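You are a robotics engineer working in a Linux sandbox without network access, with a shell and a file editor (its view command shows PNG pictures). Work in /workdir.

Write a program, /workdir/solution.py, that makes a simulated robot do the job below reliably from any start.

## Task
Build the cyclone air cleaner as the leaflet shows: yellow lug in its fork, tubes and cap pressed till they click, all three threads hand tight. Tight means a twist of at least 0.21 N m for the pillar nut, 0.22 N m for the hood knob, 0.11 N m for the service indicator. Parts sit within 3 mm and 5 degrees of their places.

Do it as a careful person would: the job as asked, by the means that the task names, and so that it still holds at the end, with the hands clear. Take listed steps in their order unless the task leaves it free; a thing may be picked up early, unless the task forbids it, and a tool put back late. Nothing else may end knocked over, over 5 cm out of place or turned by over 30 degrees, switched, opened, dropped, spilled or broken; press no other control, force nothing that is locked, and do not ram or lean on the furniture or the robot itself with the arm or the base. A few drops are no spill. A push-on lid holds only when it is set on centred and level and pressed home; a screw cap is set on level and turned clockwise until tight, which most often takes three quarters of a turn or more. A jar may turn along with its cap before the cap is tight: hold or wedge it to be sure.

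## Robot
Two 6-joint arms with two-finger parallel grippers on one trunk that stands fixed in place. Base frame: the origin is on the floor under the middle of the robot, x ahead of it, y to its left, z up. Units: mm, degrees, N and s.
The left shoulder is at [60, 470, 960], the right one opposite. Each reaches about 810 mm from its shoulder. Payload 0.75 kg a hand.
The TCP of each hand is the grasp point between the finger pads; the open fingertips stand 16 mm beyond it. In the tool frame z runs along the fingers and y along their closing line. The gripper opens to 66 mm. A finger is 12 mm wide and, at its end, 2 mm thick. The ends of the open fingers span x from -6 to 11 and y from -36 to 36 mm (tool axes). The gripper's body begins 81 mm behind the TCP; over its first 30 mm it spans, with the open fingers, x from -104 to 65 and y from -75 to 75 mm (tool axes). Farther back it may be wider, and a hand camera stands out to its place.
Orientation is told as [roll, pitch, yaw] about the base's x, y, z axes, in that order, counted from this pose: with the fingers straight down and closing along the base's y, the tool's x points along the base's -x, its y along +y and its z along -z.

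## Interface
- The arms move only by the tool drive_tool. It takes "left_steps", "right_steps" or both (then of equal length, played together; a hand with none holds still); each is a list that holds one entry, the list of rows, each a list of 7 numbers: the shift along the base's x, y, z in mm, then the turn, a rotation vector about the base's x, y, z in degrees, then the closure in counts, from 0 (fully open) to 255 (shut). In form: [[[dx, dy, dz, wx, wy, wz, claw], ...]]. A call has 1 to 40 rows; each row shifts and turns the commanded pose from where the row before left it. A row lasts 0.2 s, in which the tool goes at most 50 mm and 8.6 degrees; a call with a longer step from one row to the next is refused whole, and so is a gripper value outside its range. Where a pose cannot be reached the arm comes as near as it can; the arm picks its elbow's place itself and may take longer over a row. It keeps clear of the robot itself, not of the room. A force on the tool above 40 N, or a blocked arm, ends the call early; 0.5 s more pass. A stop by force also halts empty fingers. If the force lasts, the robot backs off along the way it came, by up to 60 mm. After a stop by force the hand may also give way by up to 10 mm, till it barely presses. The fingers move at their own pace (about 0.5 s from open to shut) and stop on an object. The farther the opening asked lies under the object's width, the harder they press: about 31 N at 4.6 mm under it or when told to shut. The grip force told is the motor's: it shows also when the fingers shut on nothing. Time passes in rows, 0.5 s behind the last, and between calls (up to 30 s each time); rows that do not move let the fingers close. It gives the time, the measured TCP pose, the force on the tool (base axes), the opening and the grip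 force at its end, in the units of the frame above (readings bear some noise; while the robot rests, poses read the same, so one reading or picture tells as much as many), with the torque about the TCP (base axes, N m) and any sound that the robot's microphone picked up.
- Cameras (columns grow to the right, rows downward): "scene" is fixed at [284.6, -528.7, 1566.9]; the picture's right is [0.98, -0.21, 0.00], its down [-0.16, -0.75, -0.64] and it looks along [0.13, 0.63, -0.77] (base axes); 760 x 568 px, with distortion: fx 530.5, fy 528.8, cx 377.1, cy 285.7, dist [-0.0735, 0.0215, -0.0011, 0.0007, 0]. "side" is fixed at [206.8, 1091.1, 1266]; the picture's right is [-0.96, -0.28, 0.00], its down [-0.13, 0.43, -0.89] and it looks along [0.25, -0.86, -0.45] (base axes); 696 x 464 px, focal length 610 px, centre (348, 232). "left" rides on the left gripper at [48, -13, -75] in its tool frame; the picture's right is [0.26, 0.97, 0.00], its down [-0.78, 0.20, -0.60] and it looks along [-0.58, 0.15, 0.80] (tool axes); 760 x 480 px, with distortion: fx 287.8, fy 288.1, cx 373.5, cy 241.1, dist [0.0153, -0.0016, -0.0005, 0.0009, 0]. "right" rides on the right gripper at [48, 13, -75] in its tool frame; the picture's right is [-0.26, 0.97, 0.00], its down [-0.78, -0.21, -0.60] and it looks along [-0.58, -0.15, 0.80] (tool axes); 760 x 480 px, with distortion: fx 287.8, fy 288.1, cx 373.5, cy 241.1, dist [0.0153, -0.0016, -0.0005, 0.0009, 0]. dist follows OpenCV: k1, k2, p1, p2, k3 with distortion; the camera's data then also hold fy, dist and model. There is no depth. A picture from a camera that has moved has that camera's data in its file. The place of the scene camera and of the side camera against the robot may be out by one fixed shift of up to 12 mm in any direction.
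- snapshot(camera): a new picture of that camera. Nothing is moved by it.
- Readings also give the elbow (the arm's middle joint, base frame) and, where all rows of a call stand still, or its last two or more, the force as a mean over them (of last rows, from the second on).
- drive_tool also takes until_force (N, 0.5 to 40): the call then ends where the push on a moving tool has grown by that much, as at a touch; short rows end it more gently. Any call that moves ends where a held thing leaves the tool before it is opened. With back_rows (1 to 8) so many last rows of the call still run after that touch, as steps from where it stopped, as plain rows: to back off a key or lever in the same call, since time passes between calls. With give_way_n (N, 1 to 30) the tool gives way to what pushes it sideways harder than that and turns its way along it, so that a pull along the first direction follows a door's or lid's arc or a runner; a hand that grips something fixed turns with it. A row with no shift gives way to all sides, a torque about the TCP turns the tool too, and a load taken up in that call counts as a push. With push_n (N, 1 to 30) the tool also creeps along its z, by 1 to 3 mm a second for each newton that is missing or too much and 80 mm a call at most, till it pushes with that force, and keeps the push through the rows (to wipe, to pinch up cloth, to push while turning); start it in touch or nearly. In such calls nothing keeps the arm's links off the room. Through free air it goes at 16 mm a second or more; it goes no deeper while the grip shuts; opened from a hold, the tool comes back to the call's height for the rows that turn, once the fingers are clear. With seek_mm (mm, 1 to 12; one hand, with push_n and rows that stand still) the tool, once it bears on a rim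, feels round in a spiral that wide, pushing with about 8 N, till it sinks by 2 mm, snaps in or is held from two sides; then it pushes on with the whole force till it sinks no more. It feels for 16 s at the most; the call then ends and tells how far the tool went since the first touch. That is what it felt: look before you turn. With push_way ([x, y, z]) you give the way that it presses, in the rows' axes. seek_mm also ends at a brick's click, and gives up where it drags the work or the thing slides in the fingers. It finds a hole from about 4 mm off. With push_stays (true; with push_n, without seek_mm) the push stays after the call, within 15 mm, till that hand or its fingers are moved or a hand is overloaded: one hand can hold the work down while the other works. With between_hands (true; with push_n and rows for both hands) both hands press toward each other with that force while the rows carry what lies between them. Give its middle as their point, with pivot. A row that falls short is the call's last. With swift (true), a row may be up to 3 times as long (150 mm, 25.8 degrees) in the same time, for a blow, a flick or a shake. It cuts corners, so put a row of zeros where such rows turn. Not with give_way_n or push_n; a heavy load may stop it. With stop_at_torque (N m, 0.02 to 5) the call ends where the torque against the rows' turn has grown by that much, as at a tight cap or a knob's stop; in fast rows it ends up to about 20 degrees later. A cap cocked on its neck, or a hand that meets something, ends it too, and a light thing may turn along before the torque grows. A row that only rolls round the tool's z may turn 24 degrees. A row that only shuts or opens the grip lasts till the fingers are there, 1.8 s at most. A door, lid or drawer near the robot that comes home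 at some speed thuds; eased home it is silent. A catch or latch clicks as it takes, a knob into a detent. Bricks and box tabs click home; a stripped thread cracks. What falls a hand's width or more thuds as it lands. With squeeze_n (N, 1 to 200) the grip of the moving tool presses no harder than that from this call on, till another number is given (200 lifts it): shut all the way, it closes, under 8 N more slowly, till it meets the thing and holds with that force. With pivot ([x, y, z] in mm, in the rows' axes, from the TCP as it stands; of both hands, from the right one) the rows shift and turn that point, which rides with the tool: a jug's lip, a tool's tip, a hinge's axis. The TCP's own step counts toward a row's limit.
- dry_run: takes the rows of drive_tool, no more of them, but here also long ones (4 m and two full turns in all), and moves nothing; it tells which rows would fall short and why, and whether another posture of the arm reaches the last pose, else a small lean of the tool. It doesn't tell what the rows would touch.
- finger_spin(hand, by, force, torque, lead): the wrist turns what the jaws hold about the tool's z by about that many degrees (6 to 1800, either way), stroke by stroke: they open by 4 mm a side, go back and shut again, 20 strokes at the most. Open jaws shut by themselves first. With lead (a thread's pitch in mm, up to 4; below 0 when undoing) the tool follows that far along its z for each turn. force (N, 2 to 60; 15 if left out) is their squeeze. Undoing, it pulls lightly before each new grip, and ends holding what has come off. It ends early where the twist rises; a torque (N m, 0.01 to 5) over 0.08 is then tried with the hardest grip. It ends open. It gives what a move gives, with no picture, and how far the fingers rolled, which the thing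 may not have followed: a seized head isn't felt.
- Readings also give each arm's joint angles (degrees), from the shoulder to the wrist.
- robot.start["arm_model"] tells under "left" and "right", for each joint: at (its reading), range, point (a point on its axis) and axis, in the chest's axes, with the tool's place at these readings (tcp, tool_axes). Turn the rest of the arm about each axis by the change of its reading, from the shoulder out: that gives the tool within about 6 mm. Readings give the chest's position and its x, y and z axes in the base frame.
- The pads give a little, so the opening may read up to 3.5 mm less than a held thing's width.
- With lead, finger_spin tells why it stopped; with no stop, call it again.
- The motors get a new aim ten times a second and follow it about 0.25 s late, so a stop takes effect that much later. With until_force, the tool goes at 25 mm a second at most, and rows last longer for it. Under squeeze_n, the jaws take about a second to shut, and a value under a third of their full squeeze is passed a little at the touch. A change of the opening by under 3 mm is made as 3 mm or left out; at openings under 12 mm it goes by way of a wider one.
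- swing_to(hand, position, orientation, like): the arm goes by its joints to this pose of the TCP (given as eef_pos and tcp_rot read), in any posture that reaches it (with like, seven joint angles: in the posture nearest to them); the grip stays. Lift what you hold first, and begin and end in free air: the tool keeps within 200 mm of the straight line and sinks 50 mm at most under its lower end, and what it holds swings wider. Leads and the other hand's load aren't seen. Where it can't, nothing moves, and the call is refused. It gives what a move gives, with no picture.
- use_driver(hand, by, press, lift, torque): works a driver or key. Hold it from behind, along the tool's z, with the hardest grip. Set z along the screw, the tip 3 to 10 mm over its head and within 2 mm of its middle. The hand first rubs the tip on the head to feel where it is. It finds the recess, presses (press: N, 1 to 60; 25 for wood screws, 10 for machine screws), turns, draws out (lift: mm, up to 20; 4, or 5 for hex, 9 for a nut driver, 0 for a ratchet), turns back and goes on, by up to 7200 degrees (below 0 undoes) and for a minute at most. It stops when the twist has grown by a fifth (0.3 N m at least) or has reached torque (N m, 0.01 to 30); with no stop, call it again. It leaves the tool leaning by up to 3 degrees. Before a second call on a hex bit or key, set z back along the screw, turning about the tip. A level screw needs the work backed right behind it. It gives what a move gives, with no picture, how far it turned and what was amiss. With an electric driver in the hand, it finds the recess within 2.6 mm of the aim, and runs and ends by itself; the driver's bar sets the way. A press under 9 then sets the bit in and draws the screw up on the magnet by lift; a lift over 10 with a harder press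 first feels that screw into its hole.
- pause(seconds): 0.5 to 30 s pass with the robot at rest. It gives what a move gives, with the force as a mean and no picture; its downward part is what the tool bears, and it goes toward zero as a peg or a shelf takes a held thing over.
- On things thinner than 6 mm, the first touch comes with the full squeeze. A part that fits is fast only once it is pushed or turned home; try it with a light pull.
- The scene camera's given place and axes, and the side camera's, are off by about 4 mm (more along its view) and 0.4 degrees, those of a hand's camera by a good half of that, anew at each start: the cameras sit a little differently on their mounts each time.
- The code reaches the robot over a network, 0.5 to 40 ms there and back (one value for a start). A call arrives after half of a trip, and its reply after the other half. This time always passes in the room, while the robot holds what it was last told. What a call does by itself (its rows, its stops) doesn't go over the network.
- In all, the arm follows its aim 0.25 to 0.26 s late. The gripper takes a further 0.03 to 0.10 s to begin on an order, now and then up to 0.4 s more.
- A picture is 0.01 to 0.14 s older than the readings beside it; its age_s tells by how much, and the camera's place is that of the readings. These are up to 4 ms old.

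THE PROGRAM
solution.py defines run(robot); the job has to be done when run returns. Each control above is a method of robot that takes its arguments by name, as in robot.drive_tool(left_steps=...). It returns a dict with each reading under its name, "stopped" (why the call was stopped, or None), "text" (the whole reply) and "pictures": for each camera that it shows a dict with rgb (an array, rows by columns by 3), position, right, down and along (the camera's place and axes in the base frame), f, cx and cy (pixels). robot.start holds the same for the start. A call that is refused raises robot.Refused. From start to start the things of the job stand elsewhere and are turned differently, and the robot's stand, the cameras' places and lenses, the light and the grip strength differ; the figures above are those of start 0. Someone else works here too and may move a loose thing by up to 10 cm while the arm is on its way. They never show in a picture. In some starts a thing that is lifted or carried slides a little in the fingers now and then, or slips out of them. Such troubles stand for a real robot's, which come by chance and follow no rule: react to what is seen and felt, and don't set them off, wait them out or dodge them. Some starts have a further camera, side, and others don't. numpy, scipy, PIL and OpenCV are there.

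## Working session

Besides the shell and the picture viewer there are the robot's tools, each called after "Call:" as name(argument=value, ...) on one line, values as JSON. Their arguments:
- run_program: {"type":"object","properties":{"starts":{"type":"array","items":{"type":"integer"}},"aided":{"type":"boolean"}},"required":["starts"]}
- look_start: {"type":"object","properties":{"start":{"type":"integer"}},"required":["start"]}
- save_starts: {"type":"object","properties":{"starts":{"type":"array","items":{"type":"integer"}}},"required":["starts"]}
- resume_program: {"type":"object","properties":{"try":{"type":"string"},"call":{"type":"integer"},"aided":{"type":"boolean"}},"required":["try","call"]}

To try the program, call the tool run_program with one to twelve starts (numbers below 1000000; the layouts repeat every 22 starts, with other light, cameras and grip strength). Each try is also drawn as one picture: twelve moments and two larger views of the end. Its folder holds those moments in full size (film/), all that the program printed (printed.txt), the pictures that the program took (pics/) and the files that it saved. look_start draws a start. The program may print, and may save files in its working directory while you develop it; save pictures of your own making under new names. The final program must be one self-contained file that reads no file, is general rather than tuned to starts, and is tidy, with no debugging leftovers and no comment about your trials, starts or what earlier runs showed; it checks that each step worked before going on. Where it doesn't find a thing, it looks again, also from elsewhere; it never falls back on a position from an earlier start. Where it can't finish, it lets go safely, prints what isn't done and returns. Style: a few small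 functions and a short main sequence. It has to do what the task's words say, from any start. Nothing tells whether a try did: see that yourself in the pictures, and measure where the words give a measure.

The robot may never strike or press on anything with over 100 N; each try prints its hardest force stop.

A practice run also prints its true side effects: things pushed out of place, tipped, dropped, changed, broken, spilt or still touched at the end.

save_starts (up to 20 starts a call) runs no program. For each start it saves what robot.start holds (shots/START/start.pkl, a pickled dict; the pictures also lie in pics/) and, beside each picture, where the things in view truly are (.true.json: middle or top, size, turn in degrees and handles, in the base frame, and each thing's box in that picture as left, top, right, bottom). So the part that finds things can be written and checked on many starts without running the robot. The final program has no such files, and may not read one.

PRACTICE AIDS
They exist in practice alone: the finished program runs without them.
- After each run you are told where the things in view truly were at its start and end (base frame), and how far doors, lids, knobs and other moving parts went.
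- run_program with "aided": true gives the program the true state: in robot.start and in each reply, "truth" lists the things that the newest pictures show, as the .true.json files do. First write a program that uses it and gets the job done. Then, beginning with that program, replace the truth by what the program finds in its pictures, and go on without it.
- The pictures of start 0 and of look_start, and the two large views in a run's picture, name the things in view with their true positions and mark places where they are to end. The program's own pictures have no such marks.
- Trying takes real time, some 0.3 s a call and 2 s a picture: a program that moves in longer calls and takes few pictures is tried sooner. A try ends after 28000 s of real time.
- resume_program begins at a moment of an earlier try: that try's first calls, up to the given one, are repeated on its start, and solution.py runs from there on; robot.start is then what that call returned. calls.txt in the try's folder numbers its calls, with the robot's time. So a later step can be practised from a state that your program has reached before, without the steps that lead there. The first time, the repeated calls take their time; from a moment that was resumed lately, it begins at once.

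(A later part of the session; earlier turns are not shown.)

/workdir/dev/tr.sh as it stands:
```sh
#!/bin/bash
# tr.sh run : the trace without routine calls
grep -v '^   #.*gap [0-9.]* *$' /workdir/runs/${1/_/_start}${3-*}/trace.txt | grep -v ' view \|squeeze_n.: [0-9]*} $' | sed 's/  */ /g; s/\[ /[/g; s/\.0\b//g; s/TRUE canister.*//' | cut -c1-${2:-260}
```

```bash
cd /workdir/dev; cat src/40_arm.py; cat src/30_vision.py
```

```text
# ---------------------------------------------------------------- arms

def gravity(side, q, load=0.0):
    """Joint torques (N m) from the weight of the arm and of a load (kg)."""
    upper, fore, wrist, tool = links(side, q)
    axes = jacobian(side, q)[3:].T
    joints = np.array([frame[:3, 3] for frame in (upper, upper, fore, wrist, wrist, wrist)])
    masses = ((1, 0.8, joints[1:3].mean(0)), (2, 0.7, joints[2:4].mean(0)),
              (5, 0.9, apply(tool, [-5, 0, -110])[0]), (5, load, tool[:3, 3]))
    return sum((np.arange(6) <= last) * kg * (np.cross(at - joints, -0.00981 * UP) * axes).sum(1)
               for last, kg, at in masses)


class Arm:
    """One arm. `read` is what the motors tell, `q` the true joint angles, `aim` what the motors were told."""

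    def __init__(self, robot, name):
        self.robot, self.name = robot, name
        self.side = 1 if name == "right" else -1
        self.error, self.gain = np.zeros(12), np.ones(3)
        self.slack = np.zeros((3, 6))
        self.claw, self.load = 0.0, 0.0
        self.held, self.grasp, self.taken_at, self.heard = None, None, None, ""
        self.home = inverse(self.side, outward(self.side, (270, -520 * self.side, 1080)))[0]
        self.update(robot.start)
        self.aim = self.read

    @property
    def offset(self):
        return self.error[:6]

    @property
    def mount(self):
        return moved(twist(MOUNTS[self.name]), self.error[6:])

    @property
    def q(self):
        return self.read + self.offset

    @property
    def pose(self):
        return forward(self.side, self.q)

    def update(self, reply):
        told = {key[len(self.name) + 1:]: value for key, value in reply.items() if key.startswith(self.name)}
        rough = np.delete(told["joint angles"], 2)
        tool = shift(told["eef_pos"])
        tool[:3, :3] = Rotation.from_euler("xyz", told["tcp_rot"], degrees=True).as_matrix()
        weight = np.array([1, 1, 1, 2, 2, 2])
        miss = between(forward(self.side, rough), tool @ DOWN) * weight
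        slope = jacobian(self.side, rough) * weight[:, None]
        self.read = rough + np.linalg.solve(slope.T @ slope + 4 * np.eye(6), slope.T @ miss)
        self.gap = told["finger_gap"]
        self.force, self.twist = np.array(told.get("mean force", told["wrist_force"])), told["moment"][2]
        self.reply, self.heard = reply, self.heard + str(reply.get("heard") or "")
        return reply

    def friction(self, q, push=0):
        """Middle and half width of the band within which each joint rests off its aim while the tool pushes down."""
        torque = gravity(self.side, q, self.load - push / 9.81)
        return torque * [0, 0.15, 0.135, 0.7, 0.5, 0], abs(torque) * [0, 0.085, 0.05, 0.1, 0.1, 0] + [0.14, 0.12, 0.18, 0.13, 0.18, 0.14]

    def within_reach(self, pose):
        """The pose, drawn in level towards the shoulder as far as the reach demands."""
        wrist = pose[:3, 3] - HAND * pose[:3, 2] - shoulder(self.side)
        excess = norm(wrist[:2]) - np.sqrt(max(REACH ** 2 - wrist[2] ** 2, 0))
        return shift(-max(excess, 0) * unit(wrist * [1, 1, 0])) @ pose

    def backed_off(self, pose, distance):
        return self.within_reach(pose @ shift(0, 0, -distance))

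    def raised(self, q, rise):
        lifted = inverse(self.side, self.within_reach(shift(rise * UP) @ forward(self.side, q)))[0]
        return np.clip(q + wrap(lifted - q), JOINT_LOW, JOINT_HIGH)

    def swing(self, q):
        """Go by the joints to these true angles; a move that is refused is made in halves."""
        aim = q - self.offset - self.friction(q)[0]
        pose = forward(self.side, aim)
        angles = Rotation.from_matrix((pose @ DOWN)[:3, :3]).as_euler("xyz", degrees=True)
        try:
            self.update(self.robot.swing_to(hand=self.name, position=pose[:3, 3].tolist(), orientation=angles.tolist(),
                                            like=np.insert(aim, 2, 0).tolist()))
            self.aim = aim
        except self.robot.Refused as refusal:
            note('refused', self.aim, aim)  # DEV
            if abs(aim - self.aim).max() < 5:
                raise Trouble(f"the {self.name} arm can't get there") from refusal
            self.swing((self.q + q) / 2)
            self.swing(q)
        self.check_load()

    def check_load(self):
        """A part is lost once the fingers have shut further than it is wide; the nut may still hang by its pillar."""
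        if self.held and self.gap < (3 if self.held.kind == "nut" else 12):
            lost, self.held, self.load, self.aim = self.held, None, 0, self.read
            lost.pose, lost.quality = self.pose @ self.grasp, 0
            self.grip(66)
            raise Trouble(f"the {lost.kind} slipped out of the fingers")

    def send(self, aims, **options):
        """Drive through a list of joint aims. Where the robot changed the aim by itself, it is set anew."""
        rows = []
        for a, b in itertools.pairwise(forward(self.side, [self.aim, *aims])):
            step = between(a, b)
            only_roll = np.allclose(a[:, 2:], b[:, 2:])
            pieces = int(max(norm(step[:3]) / 48, norm(step[3:]) / (23 if only_roll else 8.3))) + 1
            rows += [[*(step / pieces).tolist(), self.claw]] * pieces
        for first in range(0, len(rows), 40):
            self.update(self.robot.drive_tool(**{self.name + "_steps": [rows[first:first + 40]]}, **options))
            if self.reply["stopped"] or "out of reach" in self.reply["text"]:
                self.swing(self.q)
                return False
        self.aim = aims[-1]
        return True

    def glide(self, goal, step=30, learn=0.0):
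        """Move straight to a pose, leading each joint that has to turn by its friction; learn from what is left over."""
        start, q = self.pose, self.q
        way = between(start, goal)
        count = int(max(norm(way[:3]) / step, norm(way[3:]) / 6, 2)) + 1
        anchor, sense, aims = q, np.zeros(6, int), []
        for i in range(count):
            q = q + wrap(inverse(self.side, moved(start, way * (i + 1) / count), np.sign(q[4]))[0] - q)
            moving = abs(q - anchor) > [0.07, 0.07, 0.1, 0.25, 0.15, 0.4]
            sense, anchor = np.where(moving, np.sign(q - anchor), sense).astype(int), np.where(moving, q, anchor)
            sag, band = self.friction(q)
            aims.append(q - self.offset - sag + sense * band + self.slack[sense, range(6)])
        arrived = self.send(aims)
        self.slack[sense, range(6)] += learn * arrived * np.clip(q - self.q, -0.5, 0.5) * abs(sense) * ramp(q[2], 25, 65)
        return arrived

    def settle(self, goal, within=1.0, step=30):
        """Glide through free air to a pose and correct until the tool is there; returns how far off it still is."""
        within *= 1 + ramp(inverse(self.side, goal)[0][2], 55, 25)
        for attempt in range(10):
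            arrived = self.glide(goal, step, learn=0.2)
            off = norm(between(self.pose, goal) * [1, 1, 0.5, 0.7, 0.7, 0.3])
            if off < within * (1 + attempt / 10) or not arrived:
                break
        return off

    def press(self, force):
        """Lean straight down on what lies under the tool, by aiming each joint as far as it will give."""
        aim = self.read - self.friction(self.q, force)[0]
        self.send([*np.linspace(self.aim, aim, 5)[1:], aim, aim])

    def roll(self, angle):
        """Turn the tool about the line between its pads; clockwise from above for a positive angle."""
        turns = turn("z", np.linspace(0, angle, int(abs(angle) / 8.2) + 2)[1:])
        aims = inverse(self.side, forward(self.side, self.aim) @ shift(PAD) @ turns @ shift(-PAD))[0]
        return self.send(aims)

    def grip(self, gap, **options):
        self.claw = float(np.clip(255 * (1 - gap / 66), 0, 255))
        self.send([self.aim], **options)

    def rest(self, seconds=0.5):
        self.update(self.robot.pause(seconds=seconds))

    def look(self):
        self.rest()
        return View(self, self.robot.snapshot(camera=self.name)["pictures"][self.name])


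# ---------------------------------------------------------------- pictures

MOUNTS = {"left": (48, -13, -75, -31.174, -23.975, 72.481), "right": (48, 13, -75, -25.718, -33.359, 100.843)}
# Cross sections of a finger in the tool frame: z, least and greatest x, inner and outer y counted from the pad.
FINGER = np.array([(16, -1.4, 8.6, 0, 2.5), (-40, -15, 20, 5, 21), (-56, -21, 27, 6, 30), (-81, -22, 27, 0, 42)])


def ramp(value, zero, one):
    return np.clip((value - zero) / (one - zero), 0, 1)


def colour_table():
    """For every white-balanced colour, in steps of four, how well it passes for each of the parts' colours."""
    steps = np.arange(2, 256, 4)
    hue, vivid, bright = cv2.cvtColor(grid(steps, steps, steps)[None].astype(np.float32), cv2.COLOR_RGB2HSV)[0].T
    vivid = vivid * bright / (bright + 12)

    def near(centre, width):
        return ramp(abs(wrap(hue - centre)), width + 8, width - 4)

    green = near(150, 26) * ramp(vivid, 0.12, 0.22) * ramp(bright, 25, 60)
    grey = ramp(vivid, 0.36, 0.22) * (1 - green)
    beige = np.maximum(near(46, 18) * ramp(vivid, 0.05, 0.16) * ramp(bright, 50, 90), 0.8 * grey * ramp(bright, 160, 200))
    return np.stack([green, grey * ramp(bright, 60, 120), ramp(vivid, 0.45, 0.3) * (1 - green) * ramp(bright, 175, 115),
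                     near(4, 16) * ramp(vivid, 0.28, 0.42), near(50, 20) * ramp(vivid, 0.28, 0.42),
                     near(215, 16) * ramp(vivid, 0.28, 0.42), beige, grey, 1 - green, 0.7 * (1 - green),
                     near(68, 40) * ramp(vivid, 0.25, 0.4)], -1).reshape(64, 64, 64, -1).astype(np.float32)


COLOURS = colour_table()


class View:
    """A picture from a hand camera, white-balanced on the bench's green."""

    def __init__(self, arm, picture):
        self.arm, self.read, self.gap = arm, arm.read, arm.gap
        self.rgb = np.asarray(picture["rgb"], np.uint8)
        self.focal = np.array([picture["f"], picture.get("fy", picture["f"])])
        self.centre = np.array([picture["cx"], picture["cy"]])
        self.lens = np.array(picture.get("dist", np.zeros(5)), float)
        self.locate()
        self.fingers = np.zeros(self.rgb.shape[:2] + (2,), np.uint8)
        for k, side in enumerate((-1, 1)):
            corners = np.vstack([grid(row[1:3], side * (row[3:] + self.gap / 2), row[:1]) for row in FINGER[:3]])
            outline = cv2.convexHull(self.project(apply(self.tool, corners)).astype(np.int32))
            mask = cv2.fillConvexPoly(np.zeros(self.rgb.shape[:2], np.uint8), outline, 1)
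            self.fingers[..., k] = cv2.dilate(mask, np.ones((7, 7)))
        self.free = 1 - self.fingers.max(-1)
        seen = self.rgb[::4, ::4][self.free[::4, ::4] > 0]
        bench = seen[(seen[:, 1] > 1.15 * seen[:, 0]) & (seen[:, 1] > 1.03 * seen[:, 2]) & (seen[:, 1] > 80)]
        if len(bench) > 1500:
            arm.gain = [109, 165, 140] / np.median(bench, 0)
        self.gain, self.smooth = arm.gain, cv2.GaussianBlur(self.rgb, (0, 0), 0.7)

    def colours(self, rgb):
        white = ramp(rgb.min(-1, keepdims=True).astype(np.float32), 215, 245)
        index = np.minimum(rgb * (white + (1 - white) * self.gain.astype(np.float32)), 255).astype(np.uint8) >> 2
        return COLOURS[index[..., 0], index[..., 1], index[..., 2]]

    def shows(self, points):
        """Which points are in the picture and not behind a finger."""
        pixels = self.project(points)
        sideways = ((points - self.tool[:3, 3]) @ self.tool[:3, 1])[..., None] * [-1, 1]
        behind = np.maximum(sideways, MOUNTS[self.arm.name][1] * np.array([-1, 1]) - 8) > self.gap / 2 + 2
        hidden = (behind & (sample(self.fingers, pixels) > 0)).any(-1)
        return ((pixels > 6) & (pixels < np.array(self.rgb.shape[1::-1]) - 7)).all(-1) & ~hidden

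    def locate(self):
        self.tool = forward(self.arm.side, self.read + self.arm.offset)
        self.pose = self.tool @ self.arm.mount
        self.eye = self.pose[:3, 3]

    def sensitivity(self):
        """Shift and turn of this camera for a unit of each joint offset and mount error of both arms."""
        joints = jacobian(self.arm.side, self.read + self.arm.offset)
        joints[:3] += np.radians(np.cross(joints[3:].T, self.eye - self.tool[:3, 3])).T
        own = np.c_[joints, np.kron(np.eye(2), self.tool[:3, :3])]
        return np.c_[own * (self.arm.side < 0), own * (self.arm.side > 0)]

    def project(self, points):
        x, y, z = np.moveaxis((points - self.eye) @ self.pose[:3, :3], -1, 0)
        z = np.maximum(z, 0.4 * np.hypot(x, y) + 1e-6)
        x, y, (k1, k2, p1, p2, k3) = x / z, y / z, self.lens
        r = x * x + y * y
        scale = 1 + r * (k1 + r * (k2 + r * k3)) + 2 * (p1 * y + p2 * x)
        scale = np.where(r < 3, scale, 1)
        return np.stack([x * scale + p2 * r, y * scale + p1 * r], -1) * self.focal + self.centre

    def rays(self, pixels):
        """Sight lines in the camera's own frame."""
        matrix = np.vstack([np.c_[np.diag(self.focal), self.centre], UP])
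        flat = cv2.undistortPoints(np.array(pixels, float).reshape(-1, 1, 2), matrix, self.lens)[:, 0]
        return unit(np.c_[flat, np.ones(len(flat))])


def sample(image, pixels):
    """The image's values at pixel positions of any array shape; zero outside."""
    flat = pixels.reshape(-1, 2).astype(np.float32)
    rows = np.resize(flat, (len(flat) // 1024 + 1, 1024, 2))
    values = cv2.remap(image, rows, None, cv2.INTER_LINEAR).reshape((-1,) + image.shape[2:])
    return values[:len(flat)].reshape(pixels.shape[:-1] + image.shape[2:])


def edges(view, part, others, reach):
    """Look for the part's outline up to `reach` mm from where it is expected.

    Gives the visible outline points, their normals in pixels per mm, the pixels to the best edge along each normal,
    how convincing that edge is, and how convincing it could be.
    """
    points, tangents = part.outline(view.eye)
    keep = view.shows(points)
    points, tangents = points[keep], tangents[keep]
    far, rays = norm(points - view.eye, axis=1), unit(points - view.eye)
    keep = cast([part, *others], view.eye, rays)[0] > far - 1.5
    points, normals = points[keep], unit(np.cross(rays, tangents))[keep]
    pixels = view.project(points)
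    across = view.project(points + normals) - pixels
    scale = norm(across, axis=1, keepdims=True)
    a, b = (cast([part, *others], view.eye, unit(points + side * normals / scale - view.eye))[1] for side in (-1.5, 1.5))
    span = int(np.clip(reach * view.focal[0] / norm(part.middle - view.eye), 2, 24))
    steps = np.arange(-span - 2, span + 3)
    rgb = sample(view.smooth, pixels[:, None] + steps[:, None] * (across / scale)[:, None]).astype(np.float32)
    slope = norm(rgb[:, 2:] - rgb[:, :-2], axis=-1)
    before, here, after = slope[:, :-2], slope[:, 1:-1], slope[:, 2:]
    n, like = np.arange(len(points)), view.colours(rgb)
    like_a, like_b = like[n, :, a], like[n, :, b]
    neutral = np.isin([a, b], (PALE, DARK, BEIGE, GREY, PLEATS, HOLE)).all(0)
    plain = (a == b) | neutral
    change = (like_a - like_b)[:, :-4] - (like_a - like_b)[:, 4:]
    own = np.where((a != GREEN)[:, None], like_a[:, :-4], like_b[:, 4:])
    fitting = np.where(plain[:, None], 0.1 + 0.4 * np.maximum(like_a[:, :-4], like_b[:, 4:]),
                       0.1 + 0.3 * own + 0.6 * np.clip(change / 1.6, 0, 1) * (0.3 + 0.7 * own))
    merit = fitting * here ** 2 / (here ** 2 + 200) * ((here >= before) & (here > after))
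    best = (merit * np.exp(-0.5 * (steps[2:-2] / span) ** 2)).argmax(1)
    offset = best - span + ((after - before) / (2 * np.maximum(2 * here - before - after, 1e-3)))[n, best].clip(-1, 1)
    return points, normals * scale, offset, merit[n, best], np.where(plain, 0.5, 1)


def leverage(points, normals, centre):
    """Pixels by which outline points move for a shift and a turn about the centre."""
    return np.c_[normals, np.radians(np.cross(points - centre, normals))]


def solve(slopes, offsets, weights, stiffness, drift, soft):
    """Robust least-squares step, held back by a prior of this stiffness from which the unknowns have drifted."""
    step = np.zeros(slopes.shape[1])
    for scale in (4, 2, 1.4, 1, 1, 1):
        pull = slopes.T * weights / (1 + ((offsets - slopes @ step) / (scale * soft)) ** 2) ** 2
        step = np.linalg.solve(pull @ slopes + stiffness, pull @ offsets - stiffness @ drift)
    return step


def fit(guess, views, others=(), spread=(30, 30, 1, 1, 1, 30), axes=np.eye(3), reaches=(8, 5, 3, 1.5, 1)):
    """Move a part till its outline lies on the pictures' edges; `spread` tells how far off it may be in these axes."""
    part = Part(guess.kind, guess.pose)
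    frame = np.kron(np.eye(2), axes)
    stiffness, drift = frame / np.square(spread) @ frame.T, np.zeros(6)
    for reach in reaches:
        points, normals, offsets, merit, best = map(np.concatenate, zip(*(edges(v, part, others, reach) for v in views)))
        if len(points) < 12:
            return Part(guess.kind, guess.pose)
        slopes = leverage(points, normals, part.middle)
        soft = np.maximum(0.4 * reach * norm(normals, axis=1), 1.2)
        step = solve(slopes, offsets, merit, stiffness, drift, soft)
        part.pose, drift = shift(part.middle) @ twist(step) @ shift(-part.middle) @ part.pose, drift + step
        part.quality = (merit * np.exp(-((offsets - slopes @ step) / soft) ** 2)).sum() / (best.sum() + 10 * len(views))
    return part
```

```bash
cd /workdir/dev; ./tr.sh 048_35 220 | awk '/STEP.*washer/,/STEP.*head/' | head -60
```

```text
=== STEP washer 402 cpu 171
FETCH washer [378.4 -152.6 769.1] tilt 0 yaw -0 q 0.66 cost 5 lean 38
 hover q 0.62 [0.2 1.3 0.3] TRUE washer [383, -150, 768] yaw -90 tilt 0
 gap 28.6 grasp off [-2. 0.3 -2.4 -0. -0.1 0.2]
in hand q 0.56 0.57 [-0.4 0.3 -0.1 -0. 0.1 0. ] [-0.4 0.4 -0.1 -0. 0. 0. ] washer [522.9 385.3 892.1] tilt 1 yaw 173 q 0.56 TRUE washer [526, 386, 891] yaw 85 tilt 0
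 follow canister q 0.48 [-1.1 0.7 -0.7]
 lowered [0.9 0.2 3. 0.2 -0.1 -0.2] wanted -2 [0.1 -1.3 8.6] 28.4
 follow canister q 0.52 [0.7 -0.5 0.6]
SEATED? washer [520.5 384.6 836.2] tilt 0 yaw 133.1 q 0.68 [0.2 0.1 0.8 0. 0. 0. ] TRUE washer [523, 386, 834] yaw 85 tilt 0
=== STEP nut 432 cpu 172
FETCH nut [406.5 -305.5 751.6] tilt 97.4 yaw 41.4 q 0.43 cost inf lean 0
PARK nut [406.5 -305.5 751.6] tilt 97.4 yaw 41.4 q 0.43 right cost 16.1 lean 45 skew 0 ends 0 [411.1 7.4 758.9] tilt 0
 hover q 0.51 [-1.3 -1. -0.4] TRUE nut [412, -303, 751] yaw -171 tilt 97
 gap 28.8 grasp off [-0.7 -0.2 -0.1 -0. -0.1 -0. ]
in hand q 0.32 0.36 [-0.3 0.2 -0.1 0.1 0.1 0.1] [0.2 0.2 -0.7 0.3 1. 0.3] nut [412.4 8.6 855.8] tilt 1 yaw 9.9 q 0.32 TRUE nut [417, 12, 854] yaw -165 tilt 1
 down [0.7 0.1 0.6 0.1 -0.2 -0.1] [-2. -3.2 0.7]
FETCH nut [411.6 7.4 813. ] tilt 0.2 yaw 9.9 q 0.43 cost 1 lean 0
 hover q 0.02 [-4.7 -3.2 0. ] TRUE nut [487, -41, 761] yaw 5 tilt 109
SEARCH nut [425.7 21.7 774.8] tilt 88.9 yaw 134.7 q 0.24 TRUE nut [487, -41, 761] yaw 5 tilt 109
SEARCH ALL nut [520.1 384.3 872.3] tilt 0.8 yaw 0.1 q 0.39
FETCH nut [520.1 384.3 872.3] tilt 0.8 yaw 0.1 q 0.39 cost 1.9 lean 0
 hover q 0.31 [1.6 -0.6 0.3] TRUE nut [487, -41, 761] yaw 5 tilt 109
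 gap 30.8 grasp off [-0.1 0.5 -0.1 -0. -0. -0.1]
in hand q 0.06 0.09 [-0.1 -0.1 0. 0. -0. -0. ] [-5.5 0.4 6.3 -0.3 -8.1 -0.1] nut [521.6 383.2 948.5] tilt 1.1 yaw 122.6 q 0.06 TRUE nut [487, -41, 761] yaw 5 tilt 109
 follow canister q 0.55 [0.3 0. 0.1]
 lowered [0.3 0.6 -9.8 0.1 -0. -0.3] wanted -11 [-0.8 -0.4 2.3] 27.1
TROUBLE the nut missed its seat
in hand q 0.03 0.05 [-0.2 -0. -0. 0. -0.1 -0. ] [-3.3 0.1 5.8 -0.1 -2.5 -0. ] nut [484.5 168. 836.5] tilt 0.6 yaw 0.2 q 0.03 TRUE nut [487, -41, 761] yaw 5 tilt 109
 down [0.7 -0.4 0.3 -0.2 -0.1 0.1] [1. -1.2 2. ]
FETCH nut [484.6 167.8 794.7] tilt 0.2 yaw 0.1 q 0.39 cost 0.4 lean 0
 hover q 0.05 [-3.9 1. -0.1] TRUE nut [487, -41, 761] yaw 5 tilt 109
SEARCH nut [423. 14.7 769.4] tilt 97 yaw -34.2 q 0.30 TRUE nut [487, -41, 761] yaw 5 tilt 109
SEARCH ALL nut [482.8 -44.1 762.8] tilt 109.9 yaw 121.7 q 0.39
FETCH nut [482.8 -44.1 762.8] tilt 109.9 yaw 121.7 q 0.39 cost inf lean 0
PARK nut [482.8 -44.1 762.8] tilt 109.9 yaw 121.7 q 0.39 left cost 16.5 lean 135 skew 0 ends 0 [361.4 542. 755.4] tilt 97
 hover q 0.53 [-0.4 2.1 -0.3] TRUE nut [487, -41, 761] yaw 5 tilt 109
 gap 28.8 grasp off [0.2 0.6 -0.8 -0.2 0.2 0.1]
in hand q 0.48 0.51 [-0.2 0.4 0.3 0.1 -0.2 0.1] [-0.4 0.5 0.8 0.1 -0.3 0.1] nut [391.4 588.9 787.6] tilt 96.5 yaw -175.2 q 0.48 TRUE nut [393, 590, 787] yaw 135 tilt 96
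 down [0.7 1.2 2.1 0.6 -0.1 -0. ] [-5.7 -1.3 14.5]
FETCH nut [388.8 589.3 751.5] tilt 96.4 yaw -178.1 q 0.39 cost inf lean 0
PARK nut [388.8 589.3 751.5] tilt 96.4 yaw -178.1 q 0.39 left cost 7.9 lean 38 skew 0 ends 0 [508. 600. 740.9] tilt 0
 hover q 0.52 [2.3 -0.7 1.3] TRUE nut [392, 589, 751] yaw 115 tilt 97
 gap 29 grasp off [0.3 -0.1 1.4 0.1 0. -0.1]
in hand q 0.17 0.18 [0.1 0.2 -0.4 -0.2 -0.8 -0.2] [0.4 0.3 -1.1 -0.2 -1.2 -0.2] nut [511. 599.5 837.4] tilt 1.5 yaw -90.4 q 0.17 TRUE nut [512, 600, 836] yaw 70 tilt 3
 down [-0.2 0. 0.6 -0.2 -0.2 0.1] [-4.5 -3.2 0.8]
FETCH nut [507.6 600.2 795. ] tilt 0.3 yaw -89.9 q 0.39 cost 0.4 lean 0
 hover q 0.44 [-0.4 -0.7 -0.6] TRUE nut [509, 601, 793] yaw 71 tilt 0
 gap 29 grasp off [1.2 0.8 0.5 0. 0.1 0. ]
in hand q 0.45 0.47 [-0.4 0.3 -0.3 -0.2 -0.4 -0. ] [-0.1 0.2 -1.4 -0.3 -0.6 -0. ] nut [521.9 383.3 948.9] tilt 0.7 yaw -66.9 q 0.45 TRUE nut [525, 386, 948] yaw 94 tilt 2
 follow canister q 0.58 [0. -0.2 0.1]
 lowered [0.1 -1.7 1.1 0.3 -0.1 -0.6] wanted -3 [-2.6 -2. 13.3] 29
 catch 0.4 [2.1 -0.7 -7.8]
 follow canister q 0.47 [1.4 0.2 0.1]
SEATED? nut [521.5 385. 899.3] tilt 0.2 yaw 133.3 q 0.34 [-0.6 0.3 0.4 -0.2 0. -0. ] TRUE nut [524, 386, 897] yaw -144 tilt 0
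 follow nut q 0.34 [-0.7 -0.1 -0. ]
 stroke 2 4 9 6 6 3 5 4 4 3 8 6 4 [-2.2 0.9 4.1] 28.6 TRUE nut [524, 386, 897] yaw -144 tilt 0
 follow nut q 0.37 [0.6 0.1 -0. ]
 stroke 6 4 7 5 2 4 5 7 7 5 5 5 5 [-1.5 0.5 3.6] 28.8 TRUE nut [525, 386, 896] yaw -95 tilt 0
 follow nut q 0.34 [0.5 -0.1 -0. ]
 stroke 5 4 3 6 -1 4 4 7 6 6 6 4 3 [0.9 0.3 2.3] 28.8 TRUE nut [525, 386, 895] yaw -46 tilt 0
```

```bash
cd /workdir/dev; cat src/20_shapes.py | head -75; ./tr.sh 048_27 200 | awk '/STEP.*nut/,/STEP.*head/' | head -50
```

```text
# ---------------------------------------------------------------- shapes of the parts

GREEN, PALE, DARK, RED, YELLOW, BLUE, BEIGE, GREY, PLEATS, HOLE, BRASS = range(11)


def drum(colour, low, high, radius, top=None, bore=0, at=(0, 0), half=(999, 999)):
    """A solid on a part's z axis: a cylinder or cone, which may be bored through or cut to a box."""
    top = top or radius
    return (*at, (low + high) / 2, *half, (high - low) / 2, (radius + top) / 2, (top - radius) / (high - low), bore, colour)


def block(colour, low, high, half, at=(0, 0), corner=0):
    return drum(colour, low, high, norm(half) - corner, at=at, half=half)


def hole(height, radius, at, depth=8):
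    return drum(HOLE, height - depth, height + 0.05, radius, at=at)


TUBE_HOLES = apply(turn("z", np.arange(0, 360, 60)), [[46, 0, 0]])[:, 0, :2]
SHAPES = {name: np.array(solids, float) for name, solids in {
    "rack": [block(PALE, 0, 18, (65, 140)), *(hole(18, 11.5, at) for at in grid((-30, 30), (6, 58, 110))),
             hole(18, 15.6, (32, -50)), hole(18, 5.5, (32, -108)),
             drum(PALE, 18, 26, 7.5, at=(-32, -50)), drum(PALE, 26, 35, 3.5, at=(-32, -50))],
    "canister": [drum(DARK, 3, 84, 70, bore=65.5), drum(GREY, 3, 7.5, 65.5), drum(GREY, 7.5, 15, 18),
                 drum(GREY, 15, 108, 4), drum(BRASS, 3, 44.5, 11, bore=6, at=(-112.5, 0)),
                 drum(DARK, 3, 61, 21, at=(110.5, 0)), hole(61, 17, (110.5, 0)), block(GREY, 0, 3, (140, 75), corner=6),
                 *(block(YELLOW, 66, 87, (2.5, 4.5), (x, -76.5)) for x in (-10.5, 10.5))],
    "head": [drum(DARK, 0, 48, 70), drum(DARK, 48, 92, 13, bore=4.5), block(YELLOW, 1, 17, (6, 5), (0, -75)),
             *(hole(48, 11, at) for at in TUBE_HOLES)],
    "main element": [drum(BEIGE, 0, 6, 52), drum(PLEATS, 6, 60, 51), drum(BEIGE, 60, 66, 52), drum(BEIGE, 66, 84, 17, bore=4.5)],
    "hood": [drum(RED, 0, 18, 82, 62), drum(RED, 18, 36, 18, bore=4.5)],
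    "safety element": [drum(BLUE, 0, 5, 26), drum(GREY, 5, 53, 25.5), drum(BLUE, 53, 58, 26, bore=4.5)],
    "cap": [drum(BLUE, 0, 14.7, 24.3)],
    "nut": [drum(BRASS, 0, 18.5, 15, bore=4), drum(GREY, 18.5, 93, 3.5), drum(GREY, 93, 107, 3.9)],
    "indicator": [drum(BRASS, 0, 8.5, 4.5), drum(DARK, 8.5, 20.5, 13.5), drum(YELLOW, 20.5, 33.5, 12.7),
                  drum(RED, 33.5, 38.2, 12.7), drum(DARK, 38.2, 43.2, 13.5), drum(DARK, 43.2, 45.2, 13.5, 11.5),
                  drum(RED, 45.2, 47.2, 5)],
    "washer": [drum(RED, 0, 5, 15, bore=4.7)],
    "knob": [drum(DARK, 0, 19, 18), drum(DARK, 19, 22, 18, 15)],
    "tube": [drum(PALE, 0, 1.3, 9.7, 11), drum(PALE, 1.3, 12, 11), drum(PALE, 12, 46, 13.5),
             hole(46, 10.3, (0, 0)), drum(HOLE, -0.05, 8, 8.2)],
}.items()}


def outside(solids, offsets):
    """How far points, given from each solid's middle, lie outside these solids."""
    half, (radius, slope, bore) = solids[:, 3:6], solids[:, 6:9].T
    beyond, r = abs(offsets) - half, np.hypot(offsets[..., 0], offsets[..., 1])
    wall = (r - radius - slope * offsets[..., 2]) / np.hypot(1, slope)
    return np.maximum.reduce([wall, np.where(bore > 0, bore - r, wall), *np.moveaxis(beyond, -1, 0)])


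@dataclass(eq=False)
class Part:
    """A part, how well it was seen in its pose (zero if it is lost), and the tool poses that have failed to grip it."""
    kind: str
    pose: np.ndarray
    quality: float = 0.0
    misses: tuple = ()

    @property
    def solids(self):
        return SHAPES[self.kind]

    @cached_property
    def height(self):
        return (self.solids[:, 2] + self.solids[:, 5]).max()

    @cached_property
    def radius(self):
        return (norm(self.solids[:, :2], axis=1) + self.solids[:, 6] + abs(self.solids[:, 7]) * self.solids[:, 5]).max()

=== STEP nut 497 cpu 174
FETCH nut [508.9 -217.7 753.9] tilt 99 yaw -74 q 0.40 cost inf lean 0
PARK tube [427.1 27.8 755.3] tilt 90.2 yaw 173.4 q 0.48 left cost 7.7 lean 90 skew 0 ends 0 [480. 517.3 755.2] tilt 90
 flips 0.56 0.32 0.32
 hover q 0.56 [1. 1. -0.5] TRUE tube [423, 22, 753] yaw -125 tilt 90
 gap 25.2 grasp off [0.5 0.7 0.3 0. 0.2 -0.1]
in hand q 0.56 0.59 [0.4 0.3 -1.5 0. 1.9 0.1] [0.5 0.3 -2.2 0. 2.7 0.1] tube [487.1 539.7 797.9] tilt 91.7 yaw 180 q 0.56 TRUE tube [487, 532, 797] yaw 2 tilt 92
 flip in hand 0.56 0.26
 flip in hand 0.56 0.29
 down [3. 0.1 -1.3 -0.1 -0.4 0.1] [-1.6 -0.1 1.9]
FETCH nut [508.9 -217.7 753.9] tilt 99 yaw -74 q 0.40 cost inf lean 0
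PARK nut [508.9 -217.7 753.9] tilt 99 yaw -74 q 0.40 right cost 28.3 lean 45 skew 0 ends 0 [420.8 -87.1 759.7] tilt 0
 hover q 0.45 [0.4 5.5 -0.9] TRUE nut [502, -223, 750] yaw 49 tilt 97
 gap 28.9 grasp off [0.4 -0.7 -0.9 0.1 0.1 -0.5]
#530 swing_to REFUSED it found no way there; nothing moved
refused [41.7 52. 56.3 -47. 98.9 119.2] [61. 29.2 98. -62.2 47.8 -78. ]
in hand q 0.31 0.39 [0.4 0.5 0.7 -0.1 0.6 -0.1] [-0.8 0.6 2.3 -0.2 1. -0.2] nut [422.9 -86.4 853.3] tilt 1.5 yaw -0.2 q 0.39 TRUE nut [418, -91, 850] yaw -169 tilt 1
 down [0.3 1.2 1.9 0.2 -0.3 0.1] [-2. -2.8 3.4]
FETCH nut [420.8 -86.1 815.1] tilt 0.4 yaw 0.1 q 0.40 cost inf lean 0
PARK nut [420.8 -86.1 815.1] tilt 0.4 yaw 0.1 q 0.40 left cost 5.4 lean 30 skew 0 ends 0 [388. 528. 741.7] tilt 0
 hover q 0.03 [2. 2.5 -0.1] TRUE nut [486, -149, 761] yaw 11 tilt 109
SEARCH nut [493.7 -143.2 763.5] tilt 109.8 yaw 113.3 q 0.36 TRUE nut [486, -149, 761] yaw 11 tilt 109
FETCH nut [493.7 -143.2 763.5] tilt 109.8 yaw 113.3 q 0.36 cost inf lean 0
SEARCH nut [493.3 -143.6 762.3] tilt 108.5 yaw 112.4 q 0.32 TRUE nut [486, -149, 761] yaw 11 tilt 109
FETCH nut [493.3 -143.6 762.3] tilt 108.5 yaw 112.4 q 0.32 cost inf lean 0
SEARCH nut [493.2 -143. 762.7] tilt 108.9 yaw 107.2 q 0.37 TRUE nut [486, -149, 761] yaw 11 tilt 109
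FETCH nut [493.2 -143. 762.7] tilt 108.9 yaw 107.2 q 0.37 cost inf lean 0
SEARCH nut [493.9 -142.5 763.4] tilt 109.7 yaw 107.6 q 0.37 TRUE nut [486, -149, 761] yaw 11 tilt 109
FETCH nut [493.9 -142.5 763.4] tilt 109.7 yaw 107.6 q 0.37 cost inf lean 0
SEARCH nut [493.2 -143.3 762.7] tilt 108.9 yaw 105.5 q 0.37 TRUE nut [486, -149, 761] yaw 11 tilt 109
FETCH nut [493.2 -143.3 762.7] tilt 108.9 yaw 105.5 q 0.37 cost inf lean 0
SEARCH nut [494.1 -142.4 761.7] tilt 109.6 yaw 105.8 q 0.37 TRUE nut [486, -149, 761] yaw 11 tilt 109
FETCH nut [494.1 -142.4 761.7] tilt 109.6 yaw 105.8 q 0.37 cost inf lean 0
SEARCH nut [493.5 -142.8 762.1] tilt 109.1 yaw 105.6 q 0.37 TRUE nut [486, -149, 761] yaw 11 tilt 109
FETCH nut [493.5 -142.8 762.1] tilt 109.1 yaw 105.6 q 0.37 cost inf lean 0
SEARCH nut [493.7 -142.8 763.2] tilt 109.4 yaw 107.4 q 0.36 TRUE nut [486, -149, 761] yaw 11 tilt 109
TROUBLE the nut can't be picked up
FETCH nut [493.7 -142.8 763.2] tilt 109.4 yaw 107.4 q 0.36 cost inf lean 0
SEARCH nut [493.1 -143. 762.8] tilt 108.9 yaw 110 q 0.37 TRUE nut [486, -149, 761] yaw 11 tilt 109
FETCH nut [493.1 -143. 762.8] tilt 108.9 yaw 110 q 0.37 cost inf lean 0
SEARCH nut [494. -142.4 761.8] tilt 109.8 yaw 110.1 q 0.37 TRUE nut [486, -149, 761] yaw 11 tilt 109
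FETCH nut [494. -142.4 761.8] tilt 109.8 yaw 110.1 q 0.37 cost inf lean 0
SEARCH nut [493.1 -142.8 762.3] tilt 109.2 yaw 110 q 0.37 TRUE nut [486, -149, 761] yaw 11 tilt 109
FETCH nut [493.1 -142.8 762.3] tilt 109.2 yaw 110 q 0.37 cost inf lean 0
SEARCH nut [493.8 -142.6 763.3] tilt 109.6 yaw 107.5 q 0.36 TRUE nut [486, -149, 761] yaw 11 tilt 109
FETCH nut [493.8 -142.6 763.3] tilt 109.6 yaw 107.5 q 0.36 cost inf lean 0
SEARCH nut [493. -143.4 762.4] tilt 108.5 yaw 107.3 q 0.34 TRUE nut [486, -149, 761] yaw 11 tilt 109
FETCH nut [493. -143.4 762.4] tilt 108.5 yaw 107.3 q 0.34 cost inf lean 0
SEARCH nut [493.9 -142.7 763.2] tilt 109.5 yaw 108.2 q 0.36 TRUE nut [486, -149, 761] yaw 11 tilt 109
FETCH nut [493.9 -142.7 763.2] tilt 109.5 yaw 108.2 q 0.36 cost inf lean 0
```

```bash
cd /workdir/dev; cat > nutstat.py <<'E'
import glob,re,sys
for d in sorted(glob.glob('/workdir/runs/04[3-9]*')+glob.glob('/workdir/runs/05*')):
    try: L=open(d+'/trace.txt').read().split('\n')
    except: continue
    for i,l in enumerate(L):
        if l.startswith('PARK '+sys.argv[1]):
            l=re.sub(' +',' ',l)
            down=None;call=None
            for m in L[i+1:]:
                c=re.match(r' *#(\d+)',m)
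                if c and not down: call=c.group(1)
                if m.strip().startswith('down'): down=re.sub(' +',' ',m)
                if not down and m.startswith(('FETCH','TROUBLE','PARK')): break
                if down and m.strip().startswith('hover') and 'TRUE '+sys.argv[1] in m:
                    q=float(m.split()[2])
                    if l.rstrip().endswith('tilt 0'): print(d[14:],call,'FELL' if q<.15 else '',l[l.index(' q ')+7:].replace('skew 0 ends 0',''),down)
                    break
E
python nutstat.py nut; cat rv.py | head -40
```

```text
044_start0 497   left cost 8.3 lean 60  [416.4 10.3 756.1] tilt 0  down [ 0.4 -1. 1.1 0. -0.2 -0.1] [-2.6 5.2 2.6]
044_start3 680   left cost 11.1 lean 60  [424. 624. 738.8] tilt 0  down [ 0.2 0.3 0.8 0.1 -0.1 0.1] [-4. -3.3 5.5]
044_start4 467   left cost 7.0 lean 38  [340. 708. 740.6] tilt 0  down [-0. 0.4 1.3 0.3 0.1 0.3] [-5. -3.9 6. ]
044_start5 580   left cost 6.3 lean 38  [496. 528. 740.7] tilt 0  down [-0.6 0.1 1. -0.2 0.1 -0.2] [-4.6 -1.2 4.6]
044_start8 484   left cost 6.0 lean 38  [472. 576. 742.] tilt 0  down [ 0.5 -0.4 0.3 -0.1 -0.1 0.1] [-4.8 -2.5 4.9]
045_start10 552   left cost 6.4 lean 38  [484. 516. 741.] tilt 0  down [-0.9 -0.4 -0.4 -0.3 0.1 -0.1] [-3.8 -1.1 2.5]
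045_start11 716   left cost 8.4 lean 38  [364. 492. 741.8] tilt 0  down [-1.6 -0.9 0.2 -0.1 0.2 -0.1] [-4.3 -0.5 6. ]
045_start11 783   left cost 8.6 lean 38  [364. 492. 741.8] tilt 0  down [-1.2 -0.4 -0.7 -0.3 0. -0.2] [-1.7 -1. 0.8]
045_start12 457   right cost 7.1 lean 10  [416.6 8.9 756.9] tilt 0  down [ 0.3 0.8 2.1 0.2 -0.2 -0.2] [-0.6 -1.9 10.6]
045_start13 426 FELL  right cost 15.9 lean 45  [411.4 7.3 759.5] tilt 0  down [ 1.5 0.4 1.2 0. -0.3 -0.3] [-1.5 -3.7 2. ]
045_start13 481   left cost 8.7 lean 38  [508. 600. 741.5] tilt 0  down [ 0.7 -0.3 2.3 -0. -0.3 0.1] [-4.6 -1.6 6.1]
045_start14 470   left cost 6.5 lean 38  [532. 456. 741.2] tilt 0  down [ 0.8 0.6 0.4 0. -0.3 -0. ] [-4. 0. 1.4]
045_start17 487   left cost 8.4 lean 38  [364. 588. 740.9] tilt 0  down [-0.6 -0.1 -0.5 -0. 0.4 0.2] [-4.3 -1.1 3.9]
045_start19 470   right cost 9.2 lean 52  [412. 72. 740.] tilt 0  down [ 0.3 0.6 1. -0.1 -0.1 0.1] [-2. -3.8 2.5]
045_start2 474   left cost 6.5 lean 38  [388. 456. 740.2] tilt 0  down [-1.1 -0.4 1.2 -0.1 0.1 -0.1] [-3. -0.2 6. ]
045_start21 613 FELL  right cost 9.3 lean 45  [417.7 11.1 757.7] tilt 0  down [ 0.2 0.7 1.1 -0.4 -0.1 0.2] [-3.3 -4.8 5.3]
045_start21 732 FELL  left cost 9.6 lean 60  [417.7 11.1 757.7] tilt 0  down [ 1.1 -0.2 0.2 0.1 -0.2 -0.1] [-1.3 4.6 2.6]
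045_start6 496   left cost 9.5 lean 60  [364.2 8.1 759.6] tilt 0  down [ 1.2 -0.9 1.2 -0.5 -0. 0.1] [-3.1 2.4 3.2]
045_start7 528   left cost 17.9 lean 38  [472. 468. 741.8] tilt 0  down [ 4.4 -0.2 3.2 -0.3 -0.7 0.2] [-7.9 -0.9 15.9]
045_start9 555   left cost 7.3 lean 38  [364. 108. 740.4] tilt 0  down [1.1 0.4 0.8 0.1 0.1 0.1] [-3.4 3.2 5.1]
047_start10 583 FELL  right cost 10.4 lean 45  [423.7 11. 759.4] tilt 0  down [ 0.8 0.3 1.2 0.3 -0.1 -0.1] [-1.3 -2.2 0.9]
047_start10 721   left cost 7.0 lean 38  [412. 480. 741.4] tilt 0  down [-1.3 -0.1 -0.1 -0.2 0.4 0. ] [-1.8 -0.5 1.8]
047_start15 516   right cost 22.1 lean 60  [ 532. -324. 738.6] tilt 0  down [ 1.9 -0. 1.1 -0.1 -0.1 -0.1] [-5.2 -0.9 4. ]
047_start15 534   right cost 5.9 lean 20  [412. 36. 738.6] tilt 0  down [ 1.7 0.3 1.1 -0. -0.1 -0. ] [-2.5 -4.1 2.4]
047_start16 470   left cost 7.3 lean 52  [484. 540. 736.4] tilt 0  down [ 0.2 0.1 0.9 -0. -0.1 -0.1] [-2.6 -0.9 4.6]
047_start18 640   right cost 8.8 lean 38  [412. 36. 738.2] tilt 0  down [ 1.2 2.1 3.1 0.3 -0.3 0.3] [-2.7 -4.6 4.1]
047_start20 476   left cost 8.7 lean 60  [372. -22.3 761.8] tilt 0  down [ 0.9 -0.6 -0.6 -0.1 -0.1 -0.1] [-1.6 1.9 -0.7]
047_start21 504   right cost 9.3 lean 45  [417.4 11.6 757.5] tilt 0  down [ 0.1 0.4 1.3 -0.1 -0.2 -0. ] [-1.1 -4.9 3.1]
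047_start23 484   left cost 6.3 lean 38  [496. 540. 739.3] tilt 0  down [ 1.4 -0.2 1.2 -0.1 0.1 0.1] [-5.3 -1.6 6.1]
047_start33 553   left cost 9.3 lean 38  [436. 492. 741.4] tilt 0  down [-1.1 0.7 -1.6 0. 0.3 0.1] [-2.8 1. 1.2]
047_start36 498   left cost 6.8 lean 38  [436. 396. 741.2] tilt 0  down [ 1.7 0.7 2.4 -0.1 -0.3 0.3] [0.5 1.8 8.3]
047_start7 519   left cost 18.5 lean 38  [400. 552. 742.3] tilt 0  down [ 2.3 0.2 -0.8 -0.1 -0.3 0.1] [-6.4 -3.5 9. ]
047_start9 511   left cost 7.1 lean 38  [376. 168. 740.4] tilt 0  down [ 0.7 -0.1 -1.9 -0. 0.1 -0.2] [-2.4 2.4 2.5]
048_start22 521   left cost 9.0 lean 45  [415.9 61.9 755.9] tilt 0  down [ 0.5 -1.9 2.1 -0.1 -0.5 -0.4] [-2.5 3.8 4.4]
048_start24 457   left cost 6.6 lean 38  [496. 480. 740.5] tilt 0  down [-0.3 -0.2 0.1 -0.3 0.1 0.2] [-3.8 0. 4.8]
048_start26 457   left cost 6.6 lean 38  [436. 636. 740.9] tilt 0  down [ 1.4 1.1 2.3 0.4 -0.3 0.4] [-5.8 -3.5 7. ]
048_start27 537 FELL  right cost 28.3 lean 45  [420.8 -87.1 759.7] tilt 0  down [ 0.3 1.2 1.9 0.2 -0.3 0.1] [-2. -2.8 3.4]
048_start28 583   left cost 8.1 lean 60  [364.1 8.2 759.2] tilt 0  down [ 0.5 -0.5 1.4 -0.1 -0.1 0.1] [-3.5 3.4 4.9]
048_start30 485   left cost 6.4 lean 38  [484. 516. 742.] tilt 0  down [ 0.4 -0.2 0. -0.2 -0.2 0.2] [-3. -0.3 3.8]
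048_start34 464   right cost 7.0 lean 10  [416.8 9.1 756.1] tilt 0  down [ 1.4 2.4 1.3 0.6 -0.4 -0.1] [-0.1 0.3 6.6]
048_start35 450 FELL  right cost 16.1 lean 45  [411.1 7.4 758.9] tilt 0  down [ 0.7 0.1 0.6 0.1 -0.2 -0.1] [-2. -3.2 0.7]
048_start35 680   left cost 7.9 lean 38  [508. 600. 740.9] tilt 0  down [-0.2 0. 0.6 -0.2 -0.2 0.1] [-4.5 -3.2 0.8]
048_start39 460   left cost 6.6 lean 38  [364. 588. 741.] tilt 0  down [-0.9 0.2 1.1 0.1 0.2 0.1] [-4.8 -3.2 9.1]
048_start40 529   right cost 7.5 lean 38  [412. 12. 738.4] tilt 0  down [-0.2 0.6 0.8 -0.1 -0.2 0.3] [-3. -5.3 4.1]
048_start41 477   right cost 9.9 lean 52  [412. 72. 740.4] tilt 0  down [ 0.3 1.6 1.5 0.4 0. -0.1] [-1.4 -3.2 2.3]
048_start47 734 FELL  right cost 17.0 lean 60  [462.2 -47.8 756.4] tilt 0  down [37.2 -9.3 39.4 7.8 -2.8 -4.8] [25.4 9.2 23.2]
048_start47 1069   left cost 13.2 lean 45  [462.5 4.2 756.4] tilt 0  down [ 0.9 -0.2 1.8 0. -0.3 -0.2] [-2.9 3.7 1.9]
048_start47 1089   left cost 3.9 lean 20  [592. 588. 738.4] tilt 0  down [ 1.8 0. 1.9 -0.1 -0.2 -0.2] [-3.7 -0.8 2.8]
"""rv.py run n[:kind[:half]] ... : show logged views (whole, or zoomed on a part with its believed outline)"""
from sv import *
def load(run):
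    return pickle.load(open(glob.glob(f'/workdir/runs/{run}*/log.pkl' if '_' not in run else f'/workdir/runs/{run.replace("_","_start")}/log.pkl')[0],'rb'))
def get(L,n):
    r=L['views'][n];a=FA(r['name']);a.read=r['read'];a.gap=r['gap'];a.error=r['error']
    st=r['state'] or next(x['state'] for x in L['views'] if x['state']);st=pickle.loads(st);d=st['arms'][r['name']=='right'];a.gain=d['gain'];a.error=d['error']
    v=lib.View(a,dict(r['pic'],rgb=cv2.imdecode(r['pic']['rgb'],1)));P=[Part(p['kind'],p['pose'],p['quality']) for p in st['parts']]
    v.held=None
    if d['held'] is not None: v.held=P[d['held']];v.held.pose=v.tool@d['grasp']
    v.truth=r['truth'];v.level=st['level'];return v,P
if __name__=='__main__':
    L=load(sys.argv[1]);ims=[]
    for a in sys.argv[2:]:
        n,*k=a.split(':');v,P=get(L,int(n))
        if not k: ims.append(lab(v.rgb.copy(),a));continue
        p=min([p for p in P if p.kind.startswith(k[0].rstrip('-'))],key=lambda p:norm(p.middle-apply(v.tool,[0,0,30])[0]));h=float(k[1]) if k[1:] else p.size*1.5
        ims.append(lab(zoom(v,p.middle,h) if k[0].endswith('-') else show(p,v,[o for o in P if o is not p],h),a))
    if any(i.shape!=ims[0].shape for i in ims): ims=[cv2.resize(i,(570,360)) if i.shape[1]>500 else cv2.copyMakeBorder(cv2.resize(i,(360,360)),0,0,0,210,0) for i in ims]
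    sheet(ims,min(len(ims),2 if ims[0].shape[1]>500 else 3))
```

```bash
cd /workdir/dev; grep -n '#44[6-9]\|#45[0-9]\| view ' ../runs/048_start35/trace.txt | awk '/#446/,/#458/' | cut -c1-230; cat dbg.py | head -60
```

```text
488:   #446 583s swing r p [401.3  13.5 818.2] F [0. 1. 1.] Mz -0.07 gap 28.8  
489:   #448 view 59
491:   #449 585s drive r 3 [  0.9   2.  -32.5] p [400.2  10.9 782.6] F [-2. -3. -0.] Mz -0.06 gap 28.8  
492:   #450 586s drive r 3 [-0.1  0.1 -9.4] p [399.9  11.2 773.6] F [-2. -3.  1.] Mz -0.07 gap 28.8  
494:   #451 587s drive r 1 [0. 0. 0.] p [400.3  12.1 774. ] F [-1. -3.  1.] Mz -0.07 gap 40.9  
495:   #452 589s drive r 4 [-37.7  -1.3  46.7] p [364.2  11.2 809.6] F [ 2.  3. -1.] Mz 0.08 gap 40.9  
496:   #453 590s drive r 1 [0. 0. 0.] p [363.7  10.3 809.2] F [ 1.  4. -2.] Mz 0.02 gap 66.0  
498:   #454 592s swing r p [ 279.9 -518.3 1080.4] F [ 2. -0.  1.] Mz 0.0 gap 66.0  
499:   #455 594s swing l p [411.3  14.6 929.7] F [-3.  5. -1.] Mz 0.01 gap 66.0  
500:   #456 596s drive l 7 [  6.1  -3.5 -96.9] p [418.2   9.3 837.4] F [ 0. -1.  1.] Mz -0.02 gap 66.0  
501:   #458 view 60


# ---- development aids (not part of the final program)
import pickle, time, traceback
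np.set_printoptions(precision=1, suppress=True, linewidth=200)
VIEWS = []; TRUTH = {}
NAMES = {'cleaner canister':'canister','cyclone head':'head','hood knob':'knob','pillar nut':'nut','rain hood':'hood','sealing washer':'washer','service indicator':'indicator','swirl tube':'tube','transit cap':'cap'}
_log = open('trace.txt', 'w', buffering=1)
TEXTS = open('texts.txt', 'w', buffering=1)
def note(*a): print(*a, file=_log)
class Spy:
    STD = ('eef_pos','tcp_rot','wrist_force','moment','finger_gap','grasp_force','joint angles','elbow','mean force','z of')
    def __init__(s, robot): s.r = robot; s.start = robot.start; s.Refused = robot.Refused; s.n = CALL0; s.bench = None
    def __getattr__(s, name):
        def call(**k):
            if s.bench and name == 'swing_to' and hasattr(s.bench, 'skyline'): STATES[s.n] = state(s.bench)
            s.n += 1
            try: r = getattr(s.r, name)(**k)
            except s.Refused as e: note('#%d' % s.n, name, 'REFUSED', e); raise
            if name == 'snapshot':
                s.truth = r.get('truth'); return r
            h = k.get('hand') or ('left' if 'left_steps' in k else 'right' if 'right_steps' in k else None)
            ex = {a: b for a, b in r.items() if b is not None and not a.endswith(s.STD) and a not in ('text','time','pictures','truth','chest position','chest axes','stops so far')}
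            if h or ex:
                h = h or 'left'; o = {a: b for a, b in k.items() if not a.endswith('steps') and a not in ('hand','position','orientation','like')}
                rows = np.array(k.get(h + '_steps', [[[0] * 7]])[0])
                note('   #%d %.0fs %s %s' % (s.n, r['time'], name[:5], h[0]), *([len(rows), rows[:, :3].sum(0)] if name == 'drive_tool' else []), 'p', np.array(r[h + '_eef_pos']), 'F', np.array(r.get(h + '_mean force', r[h + '_wrist_force'])).round(), 'Mz', r[h + '_moment'][2], 'gap', r[h + '_finger_gap'], o or '', ex or '')
            if ex or name == 'finger_spin': TEXTS.write('#%d %s\n\n' % (s.n, r['text']))
            return r
        return call
STATES = {}; CALL0 = 0
def state(b):
    return pickle.dumps(dict(arms=[{k: v for k, v in a.__dict__.items() if k not in ('robot', 'reply', 'held')} | {'held': b.parts.index(a.held) if a.held else None} for a in b.arms],
        parts=[p.__dict__ for p in b.parts], fitted=[b.parts.index(p) for p in b.fitted], level=b.level))
def restore(b, st, base, live=True):
    st = pickle.loads(st); b.parts = [Part(p['kind'], p['pose']) for p in st['parts']]
    for p, d in zip(b.parts, st['parts']): p.__dict__.update(d)
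    b.fitted = [b.parts[i] for i in st['fitted']]; b.level = st['level']
    for a, d in zip(b.arms, st['arms']):
        a.__dict__.update(d); a.held = None if d['held'] is None else b.parts[d['held']]
    b.chart = Chart.__new__(Chart); b.chart.__dict__.update(base['chart']); b.chart.views = []; b.skyline = base['skyline']; b.area = base['area']
_vi = View.__init__
def _view(self, arm, picture):
    _vi(self, arm, picture); self.n = len(VIEWS)
    VIEWS.append(dict(name=arm.name, read=arm.read, gap=arm.gap, error=arm.error, call=arm.robot.n, truth=arm.robot.truth, state=state(arm.robot.bench) if hasattr(arm.robot.bench, 'skyline') else None,
        pic=dict(picture, rgb=cv2.imencode('.jpg', picture['rgb'], [cv2.IMWRITE_JPEG_QUALITY, 97, cv2.IMWRITE_JPEG_SAMPLING_FACTOR, cv2.IMWRITE_JPEG_SAMPLING_FACTOR_444])[1])))
    note('   #%d view %d' % (arm.robot.n, self.n))
View.__init__ = _view
def true(kind, near=None):
    T = [t for t in VIEWS[-1]['truth'] or [] if NAMES.get(t['name'], t['name']) == kind]
    if T:
        t = min(T, key=lambda t: norm(np.array(t['centre']) - (0 if near is None else near))); return 'TRUE %s %s yaw %s tilt %s' % (kind, t['centre'], t['yaw'], t['tilt']) + ''.join(' %s=%s' % kv for kv in t.items() if kv[0] not in ('name','centre','size','yaw','tilt','foot_top_z','box'))
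    return ''
def tell(p): return '%s %s tilt %.1f yaw %.1f q %.2f' % (p.kind, p.middle, tilt(p.pose), bearing(p.pose[:, 0]), p.quality)
def dump(b):
    base = dict(chart={k: v for k, v in b.chart.__dict__.items() if k in ('level', 'low', 'cells', 'bare', 'bench')}, skyline=b.skyline, area=b.area) if hasattr(b, 'skyline') else None
    pickle.dump(dict(views=VIEWS, states=STATES, base=base), open('log.pkl', 'wb'))
RESUME = None
def start(robot):
    global CALL0
```

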